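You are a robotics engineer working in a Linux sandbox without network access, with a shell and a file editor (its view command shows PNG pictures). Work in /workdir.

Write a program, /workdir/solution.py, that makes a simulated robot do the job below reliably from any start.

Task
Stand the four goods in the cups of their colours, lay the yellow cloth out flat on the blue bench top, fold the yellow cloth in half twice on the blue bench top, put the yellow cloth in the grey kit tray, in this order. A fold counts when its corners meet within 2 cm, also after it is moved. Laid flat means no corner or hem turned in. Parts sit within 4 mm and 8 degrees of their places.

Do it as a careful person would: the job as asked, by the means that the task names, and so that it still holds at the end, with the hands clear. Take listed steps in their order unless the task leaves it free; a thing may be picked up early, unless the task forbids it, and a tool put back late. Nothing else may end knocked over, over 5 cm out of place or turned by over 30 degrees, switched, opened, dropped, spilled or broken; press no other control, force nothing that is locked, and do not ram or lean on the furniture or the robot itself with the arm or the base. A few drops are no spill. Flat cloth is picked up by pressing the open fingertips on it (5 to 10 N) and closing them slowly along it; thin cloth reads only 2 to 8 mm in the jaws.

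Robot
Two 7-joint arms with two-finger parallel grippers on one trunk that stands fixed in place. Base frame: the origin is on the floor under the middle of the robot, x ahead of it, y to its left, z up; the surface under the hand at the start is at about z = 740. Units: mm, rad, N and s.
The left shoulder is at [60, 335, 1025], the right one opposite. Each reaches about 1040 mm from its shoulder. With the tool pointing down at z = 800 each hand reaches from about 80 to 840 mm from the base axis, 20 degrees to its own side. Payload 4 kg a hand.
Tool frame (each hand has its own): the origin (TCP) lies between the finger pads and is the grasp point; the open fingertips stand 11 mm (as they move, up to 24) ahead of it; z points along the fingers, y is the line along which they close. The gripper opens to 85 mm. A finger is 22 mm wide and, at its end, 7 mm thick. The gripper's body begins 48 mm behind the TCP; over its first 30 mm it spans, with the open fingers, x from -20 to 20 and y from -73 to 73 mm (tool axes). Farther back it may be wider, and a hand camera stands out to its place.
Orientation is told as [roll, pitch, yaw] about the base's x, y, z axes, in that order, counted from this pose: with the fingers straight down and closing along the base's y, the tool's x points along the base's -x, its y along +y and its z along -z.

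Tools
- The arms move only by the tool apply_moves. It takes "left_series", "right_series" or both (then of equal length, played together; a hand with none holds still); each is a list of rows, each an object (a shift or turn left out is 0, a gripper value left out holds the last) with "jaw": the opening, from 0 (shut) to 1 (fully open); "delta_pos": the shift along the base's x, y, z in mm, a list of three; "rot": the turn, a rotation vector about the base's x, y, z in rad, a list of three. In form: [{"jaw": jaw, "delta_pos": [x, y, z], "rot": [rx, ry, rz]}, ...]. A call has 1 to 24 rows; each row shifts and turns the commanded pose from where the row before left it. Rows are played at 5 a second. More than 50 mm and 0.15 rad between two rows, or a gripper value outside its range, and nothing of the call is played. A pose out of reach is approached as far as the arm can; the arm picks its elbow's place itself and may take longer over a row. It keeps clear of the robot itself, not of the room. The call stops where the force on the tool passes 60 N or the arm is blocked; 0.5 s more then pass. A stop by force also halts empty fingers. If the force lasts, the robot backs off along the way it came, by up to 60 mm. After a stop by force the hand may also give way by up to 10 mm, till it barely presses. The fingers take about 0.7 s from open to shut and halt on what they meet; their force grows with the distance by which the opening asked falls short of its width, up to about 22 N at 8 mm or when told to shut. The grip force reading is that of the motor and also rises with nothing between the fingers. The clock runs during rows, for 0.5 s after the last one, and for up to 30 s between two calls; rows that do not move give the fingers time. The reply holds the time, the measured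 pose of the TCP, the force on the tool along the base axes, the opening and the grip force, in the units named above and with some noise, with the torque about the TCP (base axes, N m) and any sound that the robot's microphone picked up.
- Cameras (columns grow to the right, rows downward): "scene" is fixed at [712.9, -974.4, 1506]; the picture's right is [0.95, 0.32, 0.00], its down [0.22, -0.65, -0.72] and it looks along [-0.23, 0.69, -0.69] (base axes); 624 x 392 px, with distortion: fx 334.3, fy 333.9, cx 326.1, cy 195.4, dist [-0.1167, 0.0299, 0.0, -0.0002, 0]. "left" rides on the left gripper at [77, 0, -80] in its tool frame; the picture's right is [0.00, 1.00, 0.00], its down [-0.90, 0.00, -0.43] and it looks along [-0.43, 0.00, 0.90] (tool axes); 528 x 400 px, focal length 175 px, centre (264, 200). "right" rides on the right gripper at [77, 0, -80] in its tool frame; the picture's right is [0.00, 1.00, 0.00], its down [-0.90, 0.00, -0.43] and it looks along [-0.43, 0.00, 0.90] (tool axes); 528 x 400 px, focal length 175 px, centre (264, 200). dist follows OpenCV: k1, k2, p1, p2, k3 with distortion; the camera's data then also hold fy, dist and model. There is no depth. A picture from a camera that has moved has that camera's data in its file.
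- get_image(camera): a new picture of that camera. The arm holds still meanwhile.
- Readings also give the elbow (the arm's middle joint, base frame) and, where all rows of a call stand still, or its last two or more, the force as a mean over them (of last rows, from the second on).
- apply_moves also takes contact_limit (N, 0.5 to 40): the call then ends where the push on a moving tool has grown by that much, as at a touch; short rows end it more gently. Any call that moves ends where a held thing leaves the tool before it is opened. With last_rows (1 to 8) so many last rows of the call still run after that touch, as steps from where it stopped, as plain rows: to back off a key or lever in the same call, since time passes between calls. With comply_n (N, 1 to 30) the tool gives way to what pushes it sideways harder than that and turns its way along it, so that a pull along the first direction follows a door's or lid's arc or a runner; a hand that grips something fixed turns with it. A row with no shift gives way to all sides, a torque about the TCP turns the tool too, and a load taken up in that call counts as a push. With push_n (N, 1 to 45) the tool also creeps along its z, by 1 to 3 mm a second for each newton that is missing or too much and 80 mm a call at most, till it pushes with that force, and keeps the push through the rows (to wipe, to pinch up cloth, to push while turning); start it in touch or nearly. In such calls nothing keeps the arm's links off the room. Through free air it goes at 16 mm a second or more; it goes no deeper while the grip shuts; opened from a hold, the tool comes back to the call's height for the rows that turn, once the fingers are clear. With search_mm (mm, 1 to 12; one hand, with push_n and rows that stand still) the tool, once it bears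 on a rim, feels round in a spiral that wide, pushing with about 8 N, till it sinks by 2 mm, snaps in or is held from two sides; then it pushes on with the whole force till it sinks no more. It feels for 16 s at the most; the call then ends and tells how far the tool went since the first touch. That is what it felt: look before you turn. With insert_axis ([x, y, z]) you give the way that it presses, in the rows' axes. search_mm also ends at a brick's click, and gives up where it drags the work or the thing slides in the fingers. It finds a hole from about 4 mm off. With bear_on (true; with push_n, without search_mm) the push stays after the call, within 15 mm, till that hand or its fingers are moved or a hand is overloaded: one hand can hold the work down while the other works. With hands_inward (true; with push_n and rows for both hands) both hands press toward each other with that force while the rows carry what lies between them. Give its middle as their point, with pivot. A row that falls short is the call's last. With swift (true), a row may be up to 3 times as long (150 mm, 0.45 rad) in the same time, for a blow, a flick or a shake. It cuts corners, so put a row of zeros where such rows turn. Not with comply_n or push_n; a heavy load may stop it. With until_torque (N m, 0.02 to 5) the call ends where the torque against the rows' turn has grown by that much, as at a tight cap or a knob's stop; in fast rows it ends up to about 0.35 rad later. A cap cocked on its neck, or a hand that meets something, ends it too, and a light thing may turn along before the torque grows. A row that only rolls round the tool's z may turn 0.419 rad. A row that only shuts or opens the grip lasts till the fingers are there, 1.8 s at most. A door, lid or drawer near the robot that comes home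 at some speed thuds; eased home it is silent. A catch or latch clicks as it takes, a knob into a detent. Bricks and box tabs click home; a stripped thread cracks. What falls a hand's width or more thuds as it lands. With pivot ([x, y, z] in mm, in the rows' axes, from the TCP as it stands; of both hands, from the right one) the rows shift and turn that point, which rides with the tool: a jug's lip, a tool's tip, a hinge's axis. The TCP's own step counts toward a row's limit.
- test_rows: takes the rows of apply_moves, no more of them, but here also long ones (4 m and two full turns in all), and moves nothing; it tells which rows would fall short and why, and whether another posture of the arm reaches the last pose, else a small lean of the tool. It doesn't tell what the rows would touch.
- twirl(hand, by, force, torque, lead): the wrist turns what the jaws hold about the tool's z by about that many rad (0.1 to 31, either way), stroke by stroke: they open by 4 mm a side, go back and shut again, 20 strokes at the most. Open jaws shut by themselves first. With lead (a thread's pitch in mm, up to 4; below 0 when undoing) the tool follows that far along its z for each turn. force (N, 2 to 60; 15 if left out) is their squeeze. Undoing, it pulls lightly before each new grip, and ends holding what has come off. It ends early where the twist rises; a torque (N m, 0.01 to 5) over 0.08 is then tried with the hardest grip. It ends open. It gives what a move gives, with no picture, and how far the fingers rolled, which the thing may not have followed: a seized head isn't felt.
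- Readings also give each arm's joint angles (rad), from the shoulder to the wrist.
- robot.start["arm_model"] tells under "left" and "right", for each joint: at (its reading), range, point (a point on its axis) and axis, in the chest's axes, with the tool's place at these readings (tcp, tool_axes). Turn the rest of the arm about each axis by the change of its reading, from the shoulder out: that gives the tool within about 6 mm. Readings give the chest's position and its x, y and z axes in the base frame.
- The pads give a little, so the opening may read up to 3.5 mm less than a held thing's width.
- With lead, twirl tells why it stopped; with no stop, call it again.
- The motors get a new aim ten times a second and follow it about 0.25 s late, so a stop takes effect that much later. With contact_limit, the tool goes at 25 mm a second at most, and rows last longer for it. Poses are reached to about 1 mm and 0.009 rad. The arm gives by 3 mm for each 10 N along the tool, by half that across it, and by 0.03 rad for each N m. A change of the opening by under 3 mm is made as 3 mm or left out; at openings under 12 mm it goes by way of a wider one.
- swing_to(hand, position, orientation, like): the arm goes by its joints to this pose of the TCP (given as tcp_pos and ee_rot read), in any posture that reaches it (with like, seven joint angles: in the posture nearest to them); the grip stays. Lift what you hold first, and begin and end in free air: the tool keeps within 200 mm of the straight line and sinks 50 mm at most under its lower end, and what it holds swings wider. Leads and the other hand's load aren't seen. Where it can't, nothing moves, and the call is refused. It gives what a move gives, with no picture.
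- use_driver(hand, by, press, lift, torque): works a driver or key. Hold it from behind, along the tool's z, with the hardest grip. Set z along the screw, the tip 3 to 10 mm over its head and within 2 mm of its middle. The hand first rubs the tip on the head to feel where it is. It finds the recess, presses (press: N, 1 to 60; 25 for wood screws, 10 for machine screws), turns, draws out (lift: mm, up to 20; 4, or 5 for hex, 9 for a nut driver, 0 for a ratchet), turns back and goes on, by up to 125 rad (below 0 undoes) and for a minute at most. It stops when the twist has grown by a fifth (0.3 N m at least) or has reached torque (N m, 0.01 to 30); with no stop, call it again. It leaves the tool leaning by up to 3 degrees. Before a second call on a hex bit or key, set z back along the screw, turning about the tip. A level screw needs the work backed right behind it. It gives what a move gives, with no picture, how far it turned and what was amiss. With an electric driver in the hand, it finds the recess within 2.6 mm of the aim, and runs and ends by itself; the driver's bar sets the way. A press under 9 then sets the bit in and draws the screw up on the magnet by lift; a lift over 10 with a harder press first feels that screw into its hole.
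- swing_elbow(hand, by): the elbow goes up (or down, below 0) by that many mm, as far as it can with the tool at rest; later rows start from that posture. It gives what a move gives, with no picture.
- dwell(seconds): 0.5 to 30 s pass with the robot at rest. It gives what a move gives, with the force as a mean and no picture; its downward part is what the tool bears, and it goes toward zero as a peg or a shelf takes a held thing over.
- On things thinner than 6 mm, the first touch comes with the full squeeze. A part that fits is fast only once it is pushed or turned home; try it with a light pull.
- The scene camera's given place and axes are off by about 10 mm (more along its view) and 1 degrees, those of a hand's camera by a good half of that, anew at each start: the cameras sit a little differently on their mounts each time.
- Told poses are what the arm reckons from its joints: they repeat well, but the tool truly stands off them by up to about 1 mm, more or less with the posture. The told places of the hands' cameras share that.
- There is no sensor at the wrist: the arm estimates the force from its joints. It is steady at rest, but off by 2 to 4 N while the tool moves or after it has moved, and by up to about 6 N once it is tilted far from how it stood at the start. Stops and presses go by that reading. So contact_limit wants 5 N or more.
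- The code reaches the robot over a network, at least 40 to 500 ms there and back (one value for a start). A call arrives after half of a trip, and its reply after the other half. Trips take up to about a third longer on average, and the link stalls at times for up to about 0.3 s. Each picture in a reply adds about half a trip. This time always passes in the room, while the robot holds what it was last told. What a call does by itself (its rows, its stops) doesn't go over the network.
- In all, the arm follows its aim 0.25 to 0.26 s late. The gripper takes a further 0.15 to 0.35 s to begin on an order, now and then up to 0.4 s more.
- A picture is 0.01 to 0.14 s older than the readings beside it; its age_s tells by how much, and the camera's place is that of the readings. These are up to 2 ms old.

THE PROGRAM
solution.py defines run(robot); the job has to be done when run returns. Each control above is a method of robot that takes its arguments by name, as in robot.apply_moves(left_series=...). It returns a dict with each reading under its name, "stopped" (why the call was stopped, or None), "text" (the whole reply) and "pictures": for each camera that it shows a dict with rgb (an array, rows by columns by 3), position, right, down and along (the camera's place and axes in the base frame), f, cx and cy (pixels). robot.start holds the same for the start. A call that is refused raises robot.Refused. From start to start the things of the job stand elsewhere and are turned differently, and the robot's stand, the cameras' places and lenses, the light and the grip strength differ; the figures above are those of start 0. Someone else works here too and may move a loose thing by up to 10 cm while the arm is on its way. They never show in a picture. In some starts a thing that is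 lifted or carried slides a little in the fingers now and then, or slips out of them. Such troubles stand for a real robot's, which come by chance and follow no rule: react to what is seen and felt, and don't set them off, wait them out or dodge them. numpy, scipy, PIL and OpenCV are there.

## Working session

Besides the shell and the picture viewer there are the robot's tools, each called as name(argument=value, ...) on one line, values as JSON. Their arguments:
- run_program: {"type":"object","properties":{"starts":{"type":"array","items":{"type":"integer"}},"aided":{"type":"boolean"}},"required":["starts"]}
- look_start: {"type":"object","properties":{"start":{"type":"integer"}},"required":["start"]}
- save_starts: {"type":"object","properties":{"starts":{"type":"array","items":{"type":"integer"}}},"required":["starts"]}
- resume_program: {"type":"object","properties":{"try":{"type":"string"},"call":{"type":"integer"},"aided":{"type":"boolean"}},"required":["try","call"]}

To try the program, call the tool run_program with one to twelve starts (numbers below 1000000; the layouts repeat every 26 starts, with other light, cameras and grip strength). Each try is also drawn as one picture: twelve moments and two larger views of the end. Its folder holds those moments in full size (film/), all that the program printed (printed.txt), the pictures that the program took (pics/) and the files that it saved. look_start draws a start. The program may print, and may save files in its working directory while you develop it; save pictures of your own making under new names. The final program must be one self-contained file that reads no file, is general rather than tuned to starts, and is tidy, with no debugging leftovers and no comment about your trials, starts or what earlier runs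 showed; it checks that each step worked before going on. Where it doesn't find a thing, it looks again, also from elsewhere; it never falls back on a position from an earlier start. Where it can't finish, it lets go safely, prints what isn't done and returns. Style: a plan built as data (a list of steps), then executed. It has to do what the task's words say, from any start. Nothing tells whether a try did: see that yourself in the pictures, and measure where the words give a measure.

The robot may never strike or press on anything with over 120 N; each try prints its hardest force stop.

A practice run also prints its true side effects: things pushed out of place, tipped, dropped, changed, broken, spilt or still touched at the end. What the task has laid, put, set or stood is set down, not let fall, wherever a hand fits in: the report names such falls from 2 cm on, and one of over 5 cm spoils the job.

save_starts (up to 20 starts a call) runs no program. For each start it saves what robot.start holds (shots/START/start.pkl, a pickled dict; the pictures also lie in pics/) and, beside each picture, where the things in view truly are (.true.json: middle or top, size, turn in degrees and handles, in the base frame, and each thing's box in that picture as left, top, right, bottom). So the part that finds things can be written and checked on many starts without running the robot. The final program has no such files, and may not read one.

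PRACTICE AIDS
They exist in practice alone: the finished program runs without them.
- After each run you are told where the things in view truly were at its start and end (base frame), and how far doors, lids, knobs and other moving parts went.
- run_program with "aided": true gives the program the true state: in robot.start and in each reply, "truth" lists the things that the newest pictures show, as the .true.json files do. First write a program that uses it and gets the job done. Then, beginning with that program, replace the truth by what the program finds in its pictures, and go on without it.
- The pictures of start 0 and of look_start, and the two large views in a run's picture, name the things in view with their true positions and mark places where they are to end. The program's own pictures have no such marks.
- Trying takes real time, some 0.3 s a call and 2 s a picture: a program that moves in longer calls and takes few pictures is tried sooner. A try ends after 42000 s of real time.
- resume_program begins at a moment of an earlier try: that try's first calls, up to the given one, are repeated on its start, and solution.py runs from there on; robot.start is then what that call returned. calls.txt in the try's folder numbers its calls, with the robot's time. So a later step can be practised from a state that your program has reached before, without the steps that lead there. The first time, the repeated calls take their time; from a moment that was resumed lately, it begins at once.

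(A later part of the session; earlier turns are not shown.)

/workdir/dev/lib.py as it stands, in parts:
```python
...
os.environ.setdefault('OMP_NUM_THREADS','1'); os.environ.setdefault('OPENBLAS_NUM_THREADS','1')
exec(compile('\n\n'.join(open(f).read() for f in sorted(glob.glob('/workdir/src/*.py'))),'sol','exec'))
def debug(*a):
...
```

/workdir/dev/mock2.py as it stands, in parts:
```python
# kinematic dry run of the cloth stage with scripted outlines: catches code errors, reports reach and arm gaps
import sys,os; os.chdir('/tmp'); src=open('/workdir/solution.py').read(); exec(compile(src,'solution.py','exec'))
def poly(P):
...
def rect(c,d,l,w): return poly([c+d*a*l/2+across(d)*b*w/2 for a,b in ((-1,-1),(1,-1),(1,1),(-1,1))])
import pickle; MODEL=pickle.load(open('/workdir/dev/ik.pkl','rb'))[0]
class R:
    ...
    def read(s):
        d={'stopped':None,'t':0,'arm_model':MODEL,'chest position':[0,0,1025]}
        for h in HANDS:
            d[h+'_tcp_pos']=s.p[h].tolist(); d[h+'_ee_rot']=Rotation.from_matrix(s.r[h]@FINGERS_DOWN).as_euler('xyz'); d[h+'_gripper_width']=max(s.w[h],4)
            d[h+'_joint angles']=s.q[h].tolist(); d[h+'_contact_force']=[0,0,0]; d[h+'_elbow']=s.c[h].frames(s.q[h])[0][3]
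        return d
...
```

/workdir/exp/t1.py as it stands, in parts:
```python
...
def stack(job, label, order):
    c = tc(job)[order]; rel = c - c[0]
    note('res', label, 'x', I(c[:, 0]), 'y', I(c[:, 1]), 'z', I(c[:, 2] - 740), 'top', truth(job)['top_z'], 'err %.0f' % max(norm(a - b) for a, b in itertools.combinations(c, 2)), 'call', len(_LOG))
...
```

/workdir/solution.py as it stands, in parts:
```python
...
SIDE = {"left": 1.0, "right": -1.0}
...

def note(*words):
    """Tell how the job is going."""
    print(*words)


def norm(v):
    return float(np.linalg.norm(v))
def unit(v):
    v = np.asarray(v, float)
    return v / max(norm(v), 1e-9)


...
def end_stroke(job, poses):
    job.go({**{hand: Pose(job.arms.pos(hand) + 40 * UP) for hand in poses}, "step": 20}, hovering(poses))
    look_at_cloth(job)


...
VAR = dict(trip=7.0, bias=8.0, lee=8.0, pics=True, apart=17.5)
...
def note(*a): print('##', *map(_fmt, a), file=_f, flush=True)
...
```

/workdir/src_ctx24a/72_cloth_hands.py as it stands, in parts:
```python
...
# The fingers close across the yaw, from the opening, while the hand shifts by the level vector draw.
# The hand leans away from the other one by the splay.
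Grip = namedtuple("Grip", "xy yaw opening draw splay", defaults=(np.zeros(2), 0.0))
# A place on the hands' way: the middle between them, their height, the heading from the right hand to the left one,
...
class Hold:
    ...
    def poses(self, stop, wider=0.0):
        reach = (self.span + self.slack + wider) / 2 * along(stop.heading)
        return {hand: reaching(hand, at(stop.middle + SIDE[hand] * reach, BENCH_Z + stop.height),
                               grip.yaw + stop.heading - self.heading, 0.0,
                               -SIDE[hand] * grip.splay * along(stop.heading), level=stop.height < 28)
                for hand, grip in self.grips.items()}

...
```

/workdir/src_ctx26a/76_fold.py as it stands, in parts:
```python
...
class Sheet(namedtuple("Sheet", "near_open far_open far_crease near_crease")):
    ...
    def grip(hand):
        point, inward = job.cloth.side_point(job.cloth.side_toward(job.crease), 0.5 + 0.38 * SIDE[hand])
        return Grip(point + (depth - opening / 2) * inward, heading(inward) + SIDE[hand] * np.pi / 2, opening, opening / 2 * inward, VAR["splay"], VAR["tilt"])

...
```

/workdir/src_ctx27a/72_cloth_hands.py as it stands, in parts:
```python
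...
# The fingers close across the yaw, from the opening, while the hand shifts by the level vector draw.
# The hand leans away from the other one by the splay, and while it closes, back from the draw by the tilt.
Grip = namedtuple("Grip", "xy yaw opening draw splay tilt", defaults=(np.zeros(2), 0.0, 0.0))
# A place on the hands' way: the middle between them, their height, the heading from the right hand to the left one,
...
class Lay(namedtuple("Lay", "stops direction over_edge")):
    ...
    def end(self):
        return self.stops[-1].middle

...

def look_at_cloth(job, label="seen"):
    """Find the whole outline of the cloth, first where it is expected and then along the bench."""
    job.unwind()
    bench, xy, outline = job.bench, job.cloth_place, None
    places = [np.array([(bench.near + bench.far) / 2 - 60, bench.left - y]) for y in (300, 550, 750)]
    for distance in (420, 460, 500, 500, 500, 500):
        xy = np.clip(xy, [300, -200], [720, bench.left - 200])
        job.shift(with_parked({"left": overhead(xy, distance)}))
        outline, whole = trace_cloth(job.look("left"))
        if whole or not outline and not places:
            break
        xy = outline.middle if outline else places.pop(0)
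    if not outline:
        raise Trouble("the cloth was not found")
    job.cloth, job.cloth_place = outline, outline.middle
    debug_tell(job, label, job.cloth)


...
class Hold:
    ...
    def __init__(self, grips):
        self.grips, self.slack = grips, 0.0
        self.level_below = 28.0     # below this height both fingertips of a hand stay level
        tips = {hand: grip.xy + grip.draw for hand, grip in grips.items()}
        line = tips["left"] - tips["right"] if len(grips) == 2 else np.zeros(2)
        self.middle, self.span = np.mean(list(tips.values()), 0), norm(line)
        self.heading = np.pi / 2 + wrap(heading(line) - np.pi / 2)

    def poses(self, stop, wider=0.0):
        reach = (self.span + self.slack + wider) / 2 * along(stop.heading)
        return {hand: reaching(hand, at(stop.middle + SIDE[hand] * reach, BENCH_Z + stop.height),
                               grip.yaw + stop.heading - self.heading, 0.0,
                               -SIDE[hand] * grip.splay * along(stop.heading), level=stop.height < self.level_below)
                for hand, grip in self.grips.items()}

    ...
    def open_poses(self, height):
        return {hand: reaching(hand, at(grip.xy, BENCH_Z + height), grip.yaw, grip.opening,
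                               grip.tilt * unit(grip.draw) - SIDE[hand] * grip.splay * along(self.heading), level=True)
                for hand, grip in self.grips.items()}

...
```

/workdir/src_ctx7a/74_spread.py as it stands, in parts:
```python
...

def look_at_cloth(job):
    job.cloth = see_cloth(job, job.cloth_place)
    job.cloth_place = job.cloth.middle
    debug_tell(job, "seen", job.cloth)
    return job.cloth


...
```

```bash
cd /workdir && cat src/60_goods.py src/62_goods_plan.py src/64_goods_move.py
```

```text
# ---------------------------------------------------------------- keeping track of the tray and the goods

CARRIER = "right"


def in_cup(job, colour):
    return standing(GOODS[colour], job.tray.cup(colour), TRAY_FLOOR_Z)


def set_tray(job, tray):
    """Note where the tray is, along with the goods that stand in it."""
    job.tray = tray
    job.goods.update({colour: in_cup(job, colour) for colour in job.seated})


def see_tray(job, view, held=None):
    """Update the tray's place from a picture. Returns whether the cups were where they were expected."""
    placings = [in_cup(job, colour) for colour in job.seated] + ([held] if held else [])
    hidden = sum(silhouette(view, p._replace(foot=p.foot + UP * max(CUP_RIM_Z - p.foot[2], 0))) for p in placings)
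    tray = refit_tray(view, job.tray, hidden)
    debug("tray", tray, job.tray)
    if tray:
        set_tray(job, tray)
    return bool(tray)


def find_tray(job):
    """Look at the tray from above and follow it if it has been shifted."""
    for z, twist in ((1000.0, 0.3), (930.0, 1.5), (1060.0, 0.9), (950.0, 2.8), (900.0, 0.3)):
        middle = job.tray.point(CUP_ROW / 2, 0)
        view = job.look_from(CARRIER, viewpoint(CARRIER, middle, z, facing(CARRIER, middle, twist), 0.1))
        if see_tray(job, view):
            return
        set_tray(job, match_tray(view, job.tray) or job.tray)
        if see_tray(job, view):
            return
    raise Trouble("the tray was not found again")


def sight_of(job, view, colour):
    return Sight(view, GOODS[colour], job.bench, job.tray)


def shows_seated(job, view, colour):
    """Whether a picture from the side shows the good upright in its cup: by its body above the rim or,
    where little of that shows, by its colour filling the cup's mouth."""
    sight, cup = sight_of(job, view, colour), job.tray.cup(colour)
    if len(sight.pixels) >= 40:
        return sight.left_out(in_cup(job, colour), 2) < 0.1
    mouth = cup + CUPS[colour][1] * (0.25 * unit(view.eye[:2] - cup) + np.r_[0.15 * circle(6), 0.35 * circle(12)])
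    return sample(view.mask(colour), view.project(at(mouth, CUP_RIM_Z))).mean() > 0.8


def examine(job, colour, place):
    """Look at a good from several sides to tell how it stands or lies."""
    sights = []
    for twist in (0.2, 1.4, 2.6, 3.8, 4.9):
        pose = viewpoint(CARRIER, place, TRAVEL_Z + 15, facing(CARRIER, place, twist))
        pose = pose._replace(pos=np.minimum(pose.pos, [job.bench.far - 135, job.bench.left - 135, np.inf]))
        sights += filter(None, [sight_of(job, job.look_from(CARRIER, pose), colour)])
        placing = locate_good(sights) if len(sights) >= 3 else None
        if placing:
            debug("examined", placing.foot, placing.axis)
            floor = TRAY_FLOOR_Z if job.tray.distance(placing.foot) < 0 else BENCH_Z
            return standing(placing.good, placing.middle, floor) if placing.upright and placing.foot[2] < floor + 8 else placing
    return None


def find_goods(job, colours, views):
    """Note where these goods are: from the given pictures if they show them standing, else by searching
    the bench and examining what shows their colour. A good that may have fallen is always examined, since
    it can look upright from its foot's side."""
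    job.lost |= set(colours)
    tours = itertools.chain(bench_tour(job), bench_tour(job, 900.0))
    patience = {colour: 2 for colour in colours}
    while views:
        for colour in job.lost & set(colours):
            sights = sorted(filter(None, (sight_of(job, view, colour) for view in views)), key=lambda s: -s.sure.sum())
            placing = next(filter(None, (spot_standing(sight, job.tray) for sight in sights[:2] if colour not in job.upset)), None)
            if sights and patience[colour] and not placing:
                patience[colour] -= 1
                placing = examine(job, colour, sights[0].place())
            if placing:
                job.goods[colour] = placing
                job.lost.remove(colour)
                job.upset.discard(colour)
        views = list(itertools.islice(tours, 1)) if job.lost & set(colours) else []


def check_cups(job):
    """Look at the row of cups from the side, note which goods stand in them, and find the others."""
    yaws = job.tray.yaw + np.array([-0.5, -0.15, 0.3, np.pi - 0.5, np.pi, np.pi + 0.5])
    poses = [Pose(at(job.tray.point(CUP_ROW, 0) - 70 * along(yaw), TRAVEL_Z + 20), tool(yaw), JAW_MAX) for yaw in yaws]
    seated = set()
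    for pose in [pose for pose in poses if ease(CARRIER, pose.pos, pose.rot) > 0 and job.wall_gap(pose) > 15][:3]:
        view = job.look_from(CARRIER, pose)
        if not see_tray(job, view):
            find_tray(job)
        seated |= {colour for colour in GOODS if shows_seated(job, view, colour)}
        debug("check", seated)
        if job.seated <= seated:
            break
    job.seated = seated
    job.lost -= seated
    job.upset -= seated
    set_tray(job, job.tray)
    find_goods(job, set(GOODS) - seated, job.views[-3:])
# ---------------------------------------------------------------- planning how to move a good

# A way to move a good: the hand's pose where it takes it and where it lets go, and whether that is the cup.
Transfer = namedtuple("Transfer", "placing pick put into_cup merit")


def wide(good):
    return 2 * girth(good) + 24


def ajar(good):
    return 2 * girth(good) + 9


def grip_height(good, pitch):
    """The lowest grip that keeps the fingertips above the cup's rim and the palm clear of the good's top."""
    for height in np.arange(good.grip[0], good.grip[1] + 1, 2.0):
        pose = Pose(UP * height, tool(0.0, pitch), 2 * girth(good))
        if hand_corners(pose)[:, 2].min() > 24 and hand_gap(pose, standing(good, [0, 0], 0.0).cloud(), slice(5)) > 4:
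            return height
    return None


def pose_merit(job, pose, points, heap=()):
    """How safe and easy a pose is, along with the straight way up from it; 0 is the least to accept."""
    points = points[np.linalg.norm(points[:, :2] - pose.pos[:2], axis=1) < 230]
    high = pose._replace(pos=pose.pos + 90 * UP)
    to_wall = job.wall_gap(pose) - 15
    merit = min(14.0, ease(CARRIER, pose.pos, pose.rot), ease(CARRIER, high.pos, high.rot), to_wall, 10 * to_wall)
    if merit >= 0:
        merit = min(merit, hand_gap(pose, heap) + 4)
    for lift in (0, 25, 55):
        if merit >= 0:
            merit = min(merit, hand_gap(pose._replace(pos=pose.pos + lift * UP), points) - 2.5)
    return merit


def best_yaw(job, pose, pivot, points, heap=()):
    """The pose turned about the upright line through pivot to its best yaw, as (merit, pose)."""
    spins = [turn(UP * (facing(CARRIER, pivot[:2], twist) - yaw_of(pose.rot))) for twist in np.arange(0.25, 5.2, 0.2)]
    poses = [Pose(pivot + spin @ (pose.pos - pivot), spin @ pose.rot, pose.jaw) for spin in spins]
    merits = [pose_merit(job, pose, points, heap) for pose in poses]
    best = max(range(len(poses)), key=lambda k: merits[k] - 0.05 * abs(k - 6) - 50 * (merits[k] < 0))
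    return merits[best], poses[best]


def free_spot(job, good, near):
    """A bare place on the bench, within easy reach, to put a good on for a new grip."""
    bench = job.bench
    grid = np.stack(np.meshgrid(np.arange(max(bench.near + 90, 380), min(bench.far - 130, 660), 20.0),
                                np.arange(bench.right + 70, 80, 20.0)), -1).reshape(-1, 2)
    taken = np.concatenate([job.obstacles(good.colour), job.heap])[::3, :2]
    room = np.minimum(np.linalg.norm(grid[:, None] - taken, axis=2).min(1), job.tray.distance(grid))
    return grid[np.argmax(np.minimum(room, 90) - 0.08 * np.linalg.norm(grid - near, axis=1))]


def upright_transfers(job, placing, spot, points):
    """Ways to take a standing good to its cup or, where that fails, to the spot."""
    good = placing.good
    for pitch in (0.0, 0.3, -0.3, 0.5, -0.5, 0.7, -0.7, 0.9, -0.9):
        height = grip_height(good, pitch)
        if height is None:
            continue
        hand = Pose(placing.point(height), tool(0.0, pitch), wide(good))
        pick_merit, pick = best_yaw(job, hand, hand.pos, points, job.heap)
        cost = 5 * abs(pitch) + 0.6 * (height - good.grip[0])
        for target, into_cup in ((in_cup(job, good.colour), True), (standing(good, spot), False)):
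            hand = hand._replace(pos=target.point(height), jaw=ajar(good) if into_cup else wide(good))
            merit, put = best_yaw(job, hand, hand.pos, points, () if into_cup else job.heap)
            merit = min(0.4 * pick_merit, merit)
            yield Transfer(placing, pick, put, into_cup, merit - cost - 30 * (not into_cup) - 100 * (merit < 0))
            if merit >= 0 or pick_merit < 0:
                break


def fallen_transfers(job, placing, spot, points, roll):
    """Ways to stand a fallen good up on the spot or, where the hand cannot lean enough, to lay it there,
    with the hand rolled about the good's axis by so much."""
    good, slope = placing.good, np.arcsin(placing.axis[2])
    floor = TRAY_FLOOR_Z if job.tray.distance(placing.middle) < 0 else BENCH_Z
    upward = unit(UP - placing.axis * placing.axis[2])
    for lean, way, opening in itertools.product((0.8, 0.55, 1.0, 0.3, 0.0, -0.4, -0.7), (1, -1), (wide(good), ajar(good) + 3)):
        rot = turn(roll * placing.axis) @ tool(heading(placing.axis) + (np.pi if way < 0 else 0.0), way * lean)
        corners = hand_corners(Pose(np.zeros(3), rot, 2 * girth(good)))
        start = placing.point(min(good.body[-1][0] - 12, 40.0))
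        picks = [Pose(start - rot[:, 2] * ((corners @ upward).min() + dip) / (rot[:, 2] @ upward), rot, opening)
                 for dip in (13.0, 10.0, 7.5, 5.0)]
        picks = [(pose_merit(job, pick, points, job.heap) + 1.5, pick) for pick in picks
                 if pick.pos[2] + corners[:, 2].min() > floor + 2]
        if not picks:
            continue
        pick_merit, pick = next((entry for entry in picks if entry[0] >= 0), picks[-1])
        stands = lean + slope > 0.5
        swing = turn(unit(np.cross(placing.axis, UP)) * (stands * np.pi / 2 - slope))
        rest = Placing(good, at(spot, BENCH_Z + girth(good) * (not stands)), swing @ placing.axis)
        hand = Pose(rest.foot + swing @ (pick.pos - placing.foot), swing @ rot, wide(good))
        merit, put = best_yaw(job, hand, rest.middle, points, job.heap) if pick_merit >= 0 else (pick_merit, hand)
        merit = min(merit, pick_merit, 4.0)
        cost = 30 + 20 * (not stands) + 5 * abs(lean + slope - 0.8) + (wide(good) - opening) / 4 + 10 * abs(roll)
        yield Transfer(placing, pick, put, False, merit - cost - 100 * (merit < 0))


def plan_transfer(job, placing):
    spot, points = free_spot(job, placing.good, placing.foot[:2]), job.obstacles(placing.good.colour)
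    options = [Transfer(placing, None, None, False, -np.inf)]
    if placing.upright:
        options += upright_transfers(job, placing, spot, points)
    else:
        for roll in (0.0, 0.2, -0.2, 0.4, -0.4, 0.6, -0.6):
            options += fallen_transfers(job, placing, spot, points, roll)
            if max(option.merit for option in options) > -80:
                break
    return max(options, key=lambda option: option.merit)


def segment_gaps(start, end, points):
    """Level distances from each of the points to each of the segments from start to end."""
    start, end = np.broadcast_arrays(np.atleast_2d(start), np.atleast_2d(end))
    way, offsets = (end - start)[:, None], points[:, :2] - start[:, None]
    share = np.clip((offsets * way).sum(2) / ((way ** 2).sum(2) + 1e-9), 0, 1)
    return np.linalg.norm(offsets - share[..., None] * way, axis=2)


def route(job, start, gates, points, room):
    """The short level way from start by one bend to one of the gates that leaves most room to the points,
    as (bend, gate)."""
    bends = np.stack(np.meshgrid(*[np.arange(-400.0, 401, 40)] * 2), -1).reshape(-1, 2) + start
    bends = bends[(job.bench.margins(bends).min(1) > min(job.bench.margins(start).min() - 1, 70))]
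    wanted = np.minimum(room, np.linalg.norm(points[:, :2] - start, axis=1) - 1)
    options = []
    for gate in gates:
        gaps = np.minimum(segment_gaps(start, bends, points), segment_gaps(bends, gate, points))
        cost = (np.linalg.norm(bends - start, axis=1) + np.linalg.norm(bends - gate, axis=1)
                + 30 * np.max(wanted - gaps, axis=1, initial=0.0))
        options.append((cost.min(), bends[cost.argmin()], gate))
    return min(options, key=lambda option: option[0])[1:]


def carry_path(job, held, transfer):
    """Poses, row by row, that carry the held good slowly and as low as what lies on its way allows, so that
    it stays upright if it slips. They end beside its cup, from where the camera sees that, or over its spot."""
    here, put = job.pose(CARRIER), transfer.put
    points = np.concatenate([job.obstacles(held.good.colour), job.heap])
    start, goal = held.middle[:2], held.carried(here, put)
    sides = sorted((transfer.into_cup * side * put.rot[:, 1] for side in (-80, 80)),
                   key=lambda side: -ease(CARRIER, put.pos + side + 45 * UP, put.rot))
    gates = [(goal.middle + side)[:2] for side in sides[:1 + (ease(CARRIER, put.pos + sides[1] + 45 * UP, put.rot) > -6)]]
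    for foot_z in BENCH_Z + np.array([44.0, 70, 100, 135]):
        bend, gate = route(job, start, gates, points[points[:, 2] > foot_z - 10][::3], girth(held.good) + 32)
        first = here.pos + UP * max(foot_z - held.cloud()[:, 2].min(), 0.0)
        last = put.pos + UP * (foot_z - goal.cloud()[:, 2].min())
        first[2] = max(first[2], last[2])
        legs = [Pose(first), Pose(at(bend + here.pos[:2] - start, first[2]), put.rot if norm(bend - start) > norm(gate - bend) else None),
                Pose(last + at(gate - goal.middle[:2], 0.0), put.rot), Pose(last)]
        legs = [{CARRIER: pose, "step": 13} for pose in legs]
        gap = 99.0
        for pose in job.arms.trace(legs)[CARRIER]:
            if norm((pose.pos - here.pos)[:2]) > 8 and norm((pose.pos - last)[:2]) > 8:
                near = points[np.linalg.norm(points[:, :2] - pose.pos[:2], axis=1) < 190]
                load = held.carried(here, pose).cloud()[::2]
                pose = pose._replace(jaw=here.jaw)
                gap = min(gap, hand_gap(pose, near), job.wall_gap(pose),
                          np.linalg.norm(near[::2, None] - load, axis=2).min(initial=99.0) - 1)
        debug("carry", foot_z, bend, gate, gap)
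        if gap > 7:
            break
    return job.arms.trace(legs[:-1])[CARRIER][1:]
# ---------------------------------------------------------------- standing the goods in their cups

class Load:
    """A good in the fingers."""

    def __init__(self, job, placing):
        self.job, self.good, self.grip, self.gripped = job, placing.good, job.pose(CARRIER), placing
        self.slid = 0.0

    def at(self, pose=None):
        return self.gripped.carried(self.grip, pose or self.job.pose(CARRIER))

    @property
    def held(self):
        return self.job.arms.opening(CARRIER) > girth(self.good)

    def locate(self, view):
        """Find from a picture how the good has slid in the fingers, down and along the pads.
        Returns by how much it has sunk, and whether it still sits well."""
        placing, here = self.at(), self.job.pose(CARRIER)
        sight = sight_of(self.job, view, self.good.colour)
        if not sight or sight.misfit(placing) < 0.06:
            return 0.0, True
        sideways = unit(np.cross(here.rot[:, 1], UP))
        options = []
        for down, aside in itertools.product(np.arange(0.0, np.clip(placing.foot[2] - BENCH_Z, 1, 60), 2.0), np.arange(-18.0, 19, 6)):
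            moved = placing._replace(foot=placing.foot - down * UP + aside * sideways)
            options.append((sight.misfit(moved) + 0.0015 * down + 0.008 * abs(aside), down, aside, moved))
        misfit, down, aside, moved = min(options, key=lambda option: option[0])
        debug("slide", down, aside, sight.misfit(placing), misfit, here.jaw)
        if down <= 6 and abs(aside) <= 6:
            return 0.0, misfit < 0.3
        self.gripped = moved.carried(here, self.grip)
        self.slid += down
        return down, misfit < 0.3 and self.slid < 20 and not aside

    def check(self):
        """Look at the good in the fingers, and raise the hand by as much as it has sunk. Returns the picture."""
        job = self.job
        view = job.look(CARRIER)
        if not self.held:
            raise Trouble("it slipped out of the fingers")
        sunk, sits_well = self.locate(view)
        if not sits_well:
            raise Trouble("it slid in the fingers")
        if sunk:
            job.go({CARRIER: Pose(job.arms.pos(CARRIER) + sunk * UP), "step": 13})
        return view

    def lower(self, floor):
        """Lower the good until it bears on something. Returns how far above the floor it then seems to be."""
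        def gap():
            return self.at().cloud()[:, 2].min() - floor

        for _ in range(3):
            before = gap()
            touched = self.job.arms.move({CARRIER: Pose(self.job.arms.pos(CARRIER) - UP * (before + 6 + self.slid)), "step": 5},
                                         contact_limit=6.0)
            if not self.held:
                raise Trouble("it slipped out of the fingers")
            if gap() < 3 or not touched or before - gap() < 1.5:
                break
        return gap()


def take(job, transfer):
    """Close in on the good, checking its place on the way, and grip it. Returns None if it was not there."""
    placing, pick = transfer.placing, transfer.pick
    good = placing.good
    stations = [above(pick), pick]
    if placing.upright and pick.rot[2, 0] > 0.1:
        # Pitched like this, the camera would look straight down on the good's head and miss its body.
        rot = tool(yaw_of(pick.rot))
        stations.insert(0, drawn_in(CARRIER, above(Pose(pick.pos + 25 * rot[:, 0], rot, pick.jaw))))
    view = job.look_from(CARRIER, stations[0])
    for index in range(len(stations)):
        view = job.look(CARRIER) if index else view
        seen = refit_good(sight_of(job, view, good.colour), placing)
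        debug("seen", seen and seen.foot, bare_share(view, placing))
        if seen and norm(seen.middle - placing.middle) < 7 and seen.axis @ placing.axis > 0.99:
            if abs(unit(view.eye - placing.middle) @ placing.axis) < 0.96:
                stations = [station._replace(pos=station.pos + seen.middle - placing.middle) for station in stations]
                placing = seen
        elif seen or bare_share(view, placing) > 0.25:
            job.go(job.rise(CARRIER))
            find_goods(job, [good.colour], [view])
            return None
        goal = stations[min(index + 1, len(stations) - 1)]
        if norm(goal.pos - job.arms.pos(CARRIER)) > 1.2:
            job.go({CARRIER: Pose(at(goal.pos, max(job.arms.pos(CARRIER)[2], goal.pos[2])), goal.rot)},
                   {CARRIER: goal, "step": 25}, {})
    job.go({CARRIER: Pose(jaw=2 * girth(good) + 6)}, {CARRIER: Pose(jaw=0.0), "rows": 3})
    here = job.pose(CARRIER)
    closing = here.rot[:, 1]
    load = Load(job, Placing(good, placing.foot - closing * (closing @ (placing.foot - here.pos)),
                             unit(placing.axis - closing * (closing @ placing.axis))))
    if not load.held:
        raise Trouble("the fingers missed it")
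    return load


def carry(job, load, path):
    """Take the load through the poses of a path. Where it would push the tray if it slid down, it is checked
    at short intervals. Returns the last picture."""
    points, slid = job.obstacles(load.good.colour)[:, :2], load.slid
    risky = [np.linalg.norm(points[:, None] - load.at(pose).cloud()[::5, :2], axis=2).min() < 7 for pose in path]
    part = []
    for index, pose in enumerate(path, 1):
        part.append({CARRIER: pose._replace(pos=pose.pos + (load.slid - slid) * UP)})
        if index == len(path) or risky[index] and len(part) > 1:
            job.go(*part, {})
            view, part = load.check(), []
    return view


def put_down(job, load, transfer):
    """Carry the load to where the transfer ends and set it down there."""
    view = carry(job, load, carry_path(job, load.at(), transfer))
    if not transfer.into_cup:
        load.lower(BENCH_Z)
        return
    if not see_tray(job, view, load.at()):
        raise Trouble("the cups are not where they were")
    here = job.pose(CARRIER)
    rot = turn(np.cross(load.at().axis, UP)) @ here.rot
    shift = in_cup(job, load.good.colour).point(34.0) - load.at(Pose(here.pos, rot)).foot
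    legs = [{CARRIER: Pose(here.pos + at(shift, max(shift[2], 0.0)), rot), "step": 13}]
    carry(job, load, job.arms.trace(legs)[CARRIER][1:])
    gap = load.lower(TRAY_FLOOR_Z)
    debug("gap", gap, job.arms.force(CARRIER))
    if 7 < gap < 30:
        job.arms.move({CARRIER: Pose(), "rows": 3}, push_n=6.0, search_mm=5.0, insert_axis=[0.0, 0.0, -1.0])
        gap = load.at().foot[2] - TRAY_FLOOR_Z
        debug("searched", gap)
    if gap > 15:
        raise Trouble("it does not go into its cup")


def set_aside(job, load):
    """Set a good that is still in the fingers down on the nearest bare place, on the bench or in the tray's bay."""
    load.locate(job.look(CARRIER))
    here, cloud = job.pose(CARRIER), load.at().cloud()
    if load.slid > 20 and cloud[:, 2].min() < TRAY_FLOOR_Z + 4:
        return      # it has slid down until it stands, and the fingers barely hold it
    points = np.concatenate([job.obstacles(load.good.colour), job.heap])
    high = here.pos + UP * max(TRAY_RIM_Z + 12 - cloud[:, 2].min(), 0.0)
    shifts = np.stack(np.meshgrid(*[np.arange(-150.0, 151, 10)] * 2, [0.0]), -1).reshape(-1, 3)

    def is_free(shift):
        low = here._replace(pos=here.pos + shift - UP * (cloud[:, 2].min() - TRAY_FLOOR_Z), jaw=wide(load.good))
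        return (np.linalg.norm(points[:, None, :2] - (cloud[::5] + shift)[:, :2], axis=2).min() > 16
                and job.bench.margins(cloud + shift).min() > 35 and pose_merit(job, low, points) >= 0
                and all(hand_gap(here._replace(pos=high + share * shift), points) > 1 for share in (0.25, 0.5, 0.75)))

    shift = next(filter(is_free, sorted(shifts, key=norm)), np.zeros(3))
    debug("aside", shift)
    if shift.any():
        job.go({CARRIER: Pose(high), "step": 13}, {CARRIER: Pose(high + shift), "step": 13}, {})
    load.lower(TRAY_FLOOR_Z if job.tray.distance(load.at().middle) < 0 else BENCH_Z)


def let_go(job, opening):
    """Open the fingers, gently at first, and lift the hand away."""
    job.go({CARRIER: Pose(jaw=min(job.arms.opening(CARRIER) + 12, opening)), "rows": 3}, {CARRIER: Pose(jaw=opening), "rows": 2})
    job.go({**job.rise(CARRIER), "step": 30})


def free_carrier(job):
    """Set down a good that is still in the fingers, aside or else where it is, and lift the hand away."""
    load, job.load = job.load, None
    for set_down in (set_aside, lambda *_: load.lower(BENCH_Z)):
        with contextlib.suppress(Trouble):
            if load and load.held:
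                set_down(job, load)
            break
    with contextlib.suppress(Trouble):
        let_go(job, wide(load.good) if load else min(job.arms.opening(CARRIER) + 12, JAW_MAX))
    job.unwind()


def move_good(job, transfer):
    """Carry out a transfer; after a mishap, free the hand and look where things are."""
    good = transfer.placing.good
    try:
        job.load = take(job, transfer)
        if job.load:
            debug("held", job.load.at().foot, job.load.grip.jaw)
            put_down(job, job.load, transfer)
            job.goods[good.colour], job.load = job.load.at(), None
            let_go(job, transfer.put.jaw)
            view = job.look(CARRIER)
            if not transfer.into_cup:
                find_goods(job, [good.colour], [view])
                return
            job.seated.add(good.colour)
            if not shows_seated(job, view, good.colour):
                job.upset.add(good.colour)
                check_cups(job)
    except Trouble as trouble:
        note(f"The {good.name} needs another try: {trouble}.")
        free_carrier(job)
        job.views.clear()
        job.upset.add(good.colour)
        check_cups(job)


def stand_goods(job):
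    """Stand every good in its cup, shortest first where the others leave room for it."""
    job.go({"left": job.resting("left")})
    find_goods(job, set(GOODS) - job.seated, job.views[-8:])
    fruitless = 0
    for _ in range(14):
        transfers = []
        waiting = [colour for colour in GOODS if colour not in job.lost | job.seated]
        # A good that lies about may be in the others' way, so it comes first.
        for colour in sorted(waiting, key=lambda colour: job.goods[colour].upright):
            transfers.append(plan_transfer(job, job.goods[colour]))
            if transfers[-1].merit > -80:
                break
        transfer = max(transfers, key=lambda option: option.merit, default=None)
        if transfer and transfer.merit > -145:
            debug("plan", transfer.placing.good.colour, transfer.placing.foot, transfer.placing.axis, transfer.into_cup, transfer.merit, transfer.pick.pos, transfer.pick.rot[:, 2], yaw_of(transfer.pick.rot), yaw_of(transfer.put.rot))
            move_good(job, transfer)
        else:
            check_cups(job)
            fruitless += 1
            if len(job.seated) == len(GOODS):
                return
            if fruitless > 2:
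                break
    raise Trouble("not in its cup: " + ", ".join(GOODS[colour].name for colour in GOODS if colour not in job.seated))
```

```bash
cd /workdir && for m in black yapf autopep8 pyflakes pycodestyle; do python3 -c "import $m" 2>/dev/null && echo has $m; done; python3 --version; cat > /tmp/e.py <<'EOF'
import sys; sys.path.insert(0,'/workdir/dev'); from ed import Ed
with Ed('src/72_cloth_hands.py') as e:
    e.rep('''# The hand leans away from the other one by the splay, and while it closes, back from the draw by the tilt.
Grip = namedtuple("Grip", "xy yaw opening draw splay tilt", defaults=(np.zeros(2), 0.0, 0.0))''','''# The hand leans away from the other one by the splay.
Grip = namedtuple("Grip", "xy yaw opening draw splay", defaults=(np.zeros(2), 0.0))''')
    e.rep("        self.level_below = 28.0     # below this height both fingertips of a hand stay level\n","")
    e.rep("level=stop.height < self.level_below","level=stop.height < 28")
    e.rep("grip.tilt * unit(grip.draw) - SIDE[hand]","-SIDE[hand]")
EOF
python3 /tmp/e.py; cat > dev/final.py <<'EOF'
# build the final solution.py: no hook, no debug calls
import glob,re,ast,sys
text='\n\n\n'.join(open(f).read().strip('\n') for f in sorted(glob.glob('/workdir/src/*.py')))+'\n'
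text=re.sub(r'(?m)^ +debug\w*\(.*\)\n','',text)
text=text.replace('def look_at_cloth(job, label="seen")','def look_at_cloth(job)')
text=re.sub(r'look_at_cloth\(job, "\w+"\)','look_at_cloth(job)',text)
text=text.replace('def note(*words):\n    """Tell how the job is going."""\n    print(*words)\n\n\n','')
text=re.sub(r'(?m)^( +)note\(',r'\1print(',text)
assert not re.search(r'debug|VAR|truth|\bnote\(',text)
tree=ast.parse(text)
names=[n.id for n in ast.walk(tree) if isinstance(n,ast.Name) and isinstance(n.ctx,ast.Load)]+[n.attr for n in ast.walk(tree) if isinstance(n,ast.Attribute) and isinstance(n.ctx,ast.Load)]
for n in ast.walk(tree):
    if isinstance(n,(ast.FunctionDef,ast.ClassDef)) and n.name not in names and not n.name.startswith('__') and n.name!='run': print('unused',n.name)
    if isinstance(n,ast.Name) and isinstance(n.ctx,ast.Store) and n.id not in names and n.id!='_': print('unused name',n.id)
    if isinstance(n,ast.Attribute) and isinstance(n.ctx,ast.Store) and n.attr not in names: print('unused attr',n.attr)
    if isinstance(n,ast.FunctionDef):
        loads={m.id for m in ast.walk(n) if isinstance(m,ast.Name) and isinstance(m.ctx,ast.Load)}
        for v in {a.arg for a in n.args.args}|{m.id for m in ast.walk(n) if isinstance(m,ast.Name) and isinstance(m.ctx,ast.Store)}:
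            if v not in loads and v not in('_','self'): print('unused local',n.name,v)
open(sys.argv[1] if sys.argv[1:] else '/workdir/solution.py','w').write(text)
L=text.split('\n'); print(len(L),'lines;',*['%d over %d;'%(sum(len(l)>w for l in L),w) for w in (120,125,130)])
EOF
python3 dev/final.py /tmp/final.py
```

```text
Python 3.13.15
unused local bench_edge_points count
2813 lines; 71 over 120; 39 over 125; 14 over 130;
```

```bash
cd /workdir && cat > dev/wrapl.py <<'EOF'
# wrap lines over 120 in src at the shallowest good break inside brackets; the AST stays the same
import glob,io,tokenize,ast,re
W=120
for f in sorted(glob.glob('/workdir/src/*.py')):
    text=open(f).read(); ref=ast.dump(ast.parse(text)); skip=set()
    while True:
        L=text.split('\n'); long=[i for i,l in enumerate(L) if len(l)>W and not re.match(r' +debug',l) and l not in skip]
        if not long: break
        i=long[0]; toks=list(tokenize.generate_tokens(io.StringIO(text).readline)); stack=[]; opts=[]; fs=0; open_end=None
        for p,t in zip([None]+toks,toks):
            if t.start[0]>i+1: break
            if t.type==tokenize.FSTRING_START: fs+=1
            if t.type==tokenize.FSTRING_END: fs-=1
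            if stack and not fs and t.start[0]==i+1==p.end[0] and t.type not in(tokenize.NL,tokenize.COMMENT):
                kind=0 if t.string=='for' else 1 if p.string==',' and not stack[-1][2] else 1.5 if t.string in('if','and','or') else 3 if t.string in '+-' and t.string and t.start[1]>p.end[1] and L[i][t.end[1]]==' ' else None
                if kind is not None: opts.append((len(stack),kind,t.start[1],stack[-1][1]+1,stack[-1]))
            if t.string in('for','lambda') and stack: stack[-1][2]=True
            if t.string in('in',':') and stack: stack[-1][2]=False
            if t.type==tokenize.OP and t.string in '([{': stack.append([*t.start,False])
            if t.type==tokenize.OP and t.string in ')]}': stack.pop()
        still=[s for s in stack if s[0]==i+1]
        opts=[o for o in opts if len(L[i][:o[2]].rstrip())<=W and o[3]+len(L[i])-o[2]<=W and o[2]-o[3]>8 and not any(s[1]>=o[2] for s in still)]
        if not opts or min(opts)[0]>2: skip.add(L[i]); print(f[13:],i+1,L[i]); continue
        o=min(opts,key=lambda o:(o[0],o[1],-o[2]+40*(len(L[i])-o[2]<12)))
        L[i:i+1]=[L[i][:o[2]].rstrip(),' '*o[3]+L[i][o[2]:]]; text='\n'.join(L)
    assert ast.dump(ast.parse(text))==ref; open(f,'w').write(text)
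EOF
cp -r src src_ctx28a; python3 dev/wrapl.py; diff -r src_ctx28a src | grep '^>' | cut -c3- | awk 'NR%2==0' | cut -c1-125 | sed 's/^ \{30\}//' | head -60
```

```text
20_arms.py 100         """Whether the elbow should be brought back to its highest place: near the side wall, a joint's end or a straight wrist,
45_goods_seen.py 7     Good("keyboard brush", "orange", [(0, 10.2), (2, 11.2), (42, 11.2)], [(42, 11.0), (52, 11.0), (74, 12.0)], -1, (50, 54)),
50_job.py 97         """Take both hands over the goods to their goals: together, or one after the other if that keeps the arms apart."""
60_goods.py 80             placing = next(filter(None, (spot_standing(sight, job.tray) for sight in sights[:2] if colour not in job.upset)), None)
73_smooth.py 138             comfort, poses = plan_strokes(job, [[xy, xy + distance / 2 * outward + side * wider, xy + distance * outward + side * wider]
73_smooth.py 146     """Press the shut fingertips on the corners of side k and draw the cloth along, which straightens all that trails."""
73_smooth.py 163     return outline.spread > 0.97 and outline.sides.min() > CLOTH - 11 and outline.raggedness < 5 + 0.7 * outline.corner_gaps.max()
74_spread.py 97     return next(filter(None, (lift_by_two(job, "turn", side_grips(job.cloth, *side, 12.0, opening)) for side in options)), None)
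76_fold.py 10 SLOPING_PLACE = np.array([470.0, -330.0])    # here it can be laid over and set upright without its wrist passing straight
76_fold.py 56         """The grip in which one finger stands on the cloth while the other sweeps the crease up against it, and its pose.
76_fold.py 82     """A hand, and three poses side by side from which its camera looks down on a corner aslant, from as low as it can."""
76_fold.py 153     return [{hand: reaching(hand, at(middle + share * (goal - middle) + turned(grip.xy - middle, share * angle), BENCH_Z + 7),
76_fold.py 218     """Slide the cloth until its open corner overhangs the bench's edge. Returns its corners and how far it remains to be fed."""
76_fold.py 239     """Slide the cloth farther out over the edge with the left hand. Returns its corners; the far ones show how far it went."""
76_fold.py 242         path = [{"left": reaching("left", at(spot - way * sheet.axis, BENCH_Z + 7), heading(sheet.axis) + np.pi, 76.0, level=True)}
76_fold.py 258     """Pass the right hand's lower finger under the overhanging corner from the side, feed the cloth out over it and shut
76_fold.py 282     """Pinch the near end of the cloth's crease with the left hand. Returns where the fingertips of both hands are then."""
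76_fold.py 327     """The legs on which the hands take the near corners from these places over to the far ones, turning them upside down.
76_fold.py 374     """The legs on which the hands lift the folded cloth by its near corners, and those on which they lay it in the tray.
76_fold.py 375     There they lean outward as far as the tray and the goods leave room, so that the corners they hold come down flat."""
76_fold.py 398     aside, slopes = max(itertools.product((8, 0, 16), itertools.product((0.7, 0.55, 0.3, 0.1), (0.9, 0.72, 0.55, 0.3, 0.1))), key=merit)
           + [posture(hand, pose.pos, pose.rot).roll for pose in rows[hand]])[-1]
**options)
                          reply[hand + "_elbow"])) > 10 else 8
       prior,
                       spin @ placing.axis)
          + [[0.0]]))
                        misfit, placing))
                     for pose in path if pose.pos[2] > start[2] - 1 or pose.jaw is not None)
                        tool(twist + 0.4 * (twist < 3), 0.0), JAW_MAX)
                            floor) if placing.upright and placing.foot[2] < floor + 8 else placing
                  (wide(good), ajar(good) + 3)):
             for side in sides[:1 + (ease(CARRIER, put.pos + sides[1] + 45 * UP, put.rot) > -6)]]
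    put.rot if norm(bend - start) > norm(gate - bend) else None),
               np.arange(-18.0, 19, 6)):
            "step": 5},
           {CARRIER: Pose(jaw=opening), "rows": 2})
  across(unit(corner - self.frame[(k + 1) % 4]))])
                                                  cv2.MORPH_CLOSE, disc(1)))
                   to_cups - 95], 0)
                    -1).reshape(-1, 2)
                       for b in np.linspace(-0.5, 0.5, 5) if a in (0, 1) or abs(b) == 0.5])
0) + 0.6 * (max(travels) - travel) + 100 * abs(angle - angles[0])
               (0, 11, 15)]
                     for poses in [taken] + low]
            for hand, pose in poses.items()}
            "step": 15})
                 push_n=push):
                    50 + (first.height - 50) * min(1.5 * share, 1),
                            for stop in [Stop(hold.middle, height, 0.0)] + lay.stops))
       for depth in (2 * gap + 28, 12, 2)], 3.0)
             for angle in np.linspace(0, 3.0, 7)]
                 key=comfort)
           push_n=4.5)
       [460, 400, 340], signs)
              for yaw in job.tray.yaw + np.array([0, np.pi / 2])]
                 for inset in (45, 70, 95)] + grips
                     for a, b in ((0, 0), (1, 0), (1, 1), (0, 1))))
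                         + (20 if norm(self.far_open - self.near_open) > 0.75 * CLOTH else 24)])
      axis=1)) - np.repeat([CLOTH / 2, length], 2)
                     floor + 26)
                        for pose in poses]) + skew + 5 * (hand == "left") - 10 * min(room, 0)
         for pose in poses.values()) - 0.05 * norm(goal - goals[0])
               key=lambda sheet: edge_comfort(job, sheet))
                    np.clip(angle - 0.02, -1.9, 1.9))
             for hand, (pos, rot, jaw) in here.items()}
            "step": 20}
                       bearing)
                         skew, bearing,
                for ahead, height, rolled, slack in DESCENT]
                             TRAY_FLOOR_Z + 5)
```

```bash
cd /workdir && cp src_ctx28a/*.py src/ && awk 'length>120 && $0 !~ /^ +debug/ {s=$0; sub(/^ +/,"",s); printf "%s:%d %s\n", substr(FILENAME,5,2), FNR, substr(s,1,44)}' src/*.py
```

```text
20:100 """Whether the elbow should be brought back 
20:188 joints[hand] = np.unwrap([joints[hand]] + [p
20:216 reply = self.call("apply_moves", **{hand + "
20:226 least[hand] = 2 if norm(np.subtract(self.sta
40:98 fitted = Tray(*least_squares(lambda p: np.r_
45:7 Good("keyboard brush", "orange", [(0, 10.2),
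45:139 return Placing(placing.good, placing.middle 
45:165 spread = np.mean(np.concatenate([np.minimum(
45:166 options.append((misfit + 0.05 * spread - 0.4
50:91 lowest = min(hand_corners(pose._replace(jaw=
50:96 """Take both hands over the goods to their g
50:194 left = Pose(at([np.clip(end[0], 420, 600), m
60:65 return standing(placing.good, placing.middle
60:79 placing = next(filter(None, (spot_standing(s
62:82 for lean, way, opening in itertools.product(
62:147 gates = [(goal.middle + side)[:2] for side i
62:153 legs = [Pose(first), Pose(at(bend + here.pos
64:26 for down, aside in itertools.product(np.aran
64:57 touched = self.job.arms.move({CARRIER: Pose(
64:164 job.go({CARRIER: Pose(jaw=min(job.arms.openi
70:75 normals = np.array([across(unit(self.frame[k
70:115 count, labels, stats, _ = cv2.connectedCompo
72:88 return np.min([(job.bench.margins(points) - 
72:103 ends = np.stack(np.meshgrid(np.arange(max(be
72:104 border = np.array([(a, b) for a in np.linspa
72:110 cost = 4 * np.maximum(-cloth_room(job, swept
72:121 way = [(travel, length + 15, 40), (bend, kne
72:174 comforts += [3 * (job.bench.left - 85 - post
72:205 return {hand: pose._replace(pos=pose.pos + [
72:220 {**{hand: pose._replace(pos=pose.pos + 11 * 
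72:245 for hand, grip in grips.items()} for share i
72:259 stop = Stop(hold.middle + share ** 2 * (firs
72:291 job.arms.move(*(hold.leg(stop._replace(headi
73:68 hand, poses = start_stroke(job, [corner + de
73:89 tips += [at(hinge - 55 * (1 - np.cos(angle))
73:90 option = max(((hand, poses_for(hand, heading
73:135 comfort, poses = plan_strokes(job, [[xy, xy 
73:143 """Press the shut fingertips on the corners 
73:151 job.go(*({**{hand: Pose(path[k].pos + shifts
73:159 return outline.spread > 0.97 and outline.sid
74:79 return drags + plan_landings(job, np.pi / 2 
74:96 return next(filter(None, (lift_by_two(job, "
74:136 for point in [outline.middle, *outline.point
74:139 grips = [Grip(job.loose_corner + inset * inw
76:10 SLOPING_PLACE = np.array([470.0, -330.0])   
76:35 return cls(*(corner + a * length * axis + b 
76:51 return np.array([x, self.near_open[1] + (x -
76:54 """The grip in which one finger stands on th
76:72 excess = np.sort(np.linalg.norm(np.roll(outl
76:79 """A hand, and three poses side by side from
76:81 pose = above(Pose(at(corner + 36 * outward +
76:92 return np.mean([pose.pos[2] + (pose.rot @ CA
76:148 return [{hand: reaching(hand, at(middle + sh
76:163 return min(limits) - 200 * max(slant(pose) f
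76:196 return max((Sheet.planned(job, y, length) fo
76:205 slide_cloth(job, [goal.middle + [x, y] for x
76:210 """Slide the cloth until its open corner ove
76:231 """Slide the cloth farther out over the edge
76:234 path = [{"left": reaching("left", at(spot - 
76:250 """Pass the right hand's lower finger under 
76:274 """Pinch the near end of the cloth's crease 
76:290 loose = {hand: Pose(pos + 7 * rot[:, 1] * np
76:307 "right": reaching("right", right, (1 - rolle
76:317 """The legs on which the hands take the near
76:364 """The legs on which the hands lift the fold
76:365 There they lean outward as far as the tray a
76:367 ends = job.tray.point(CLOTH_BAY, 0) + turned
76:369 return [carrying(ends + ahead * along(bearin
76:370 (slopes[0], np.interp(height, (28, 190), (sl
76:385 aside, slopes = max(itertools.product((8, 0,
76:412 outline, _ = trace_cloth(job.look_from("righ
```

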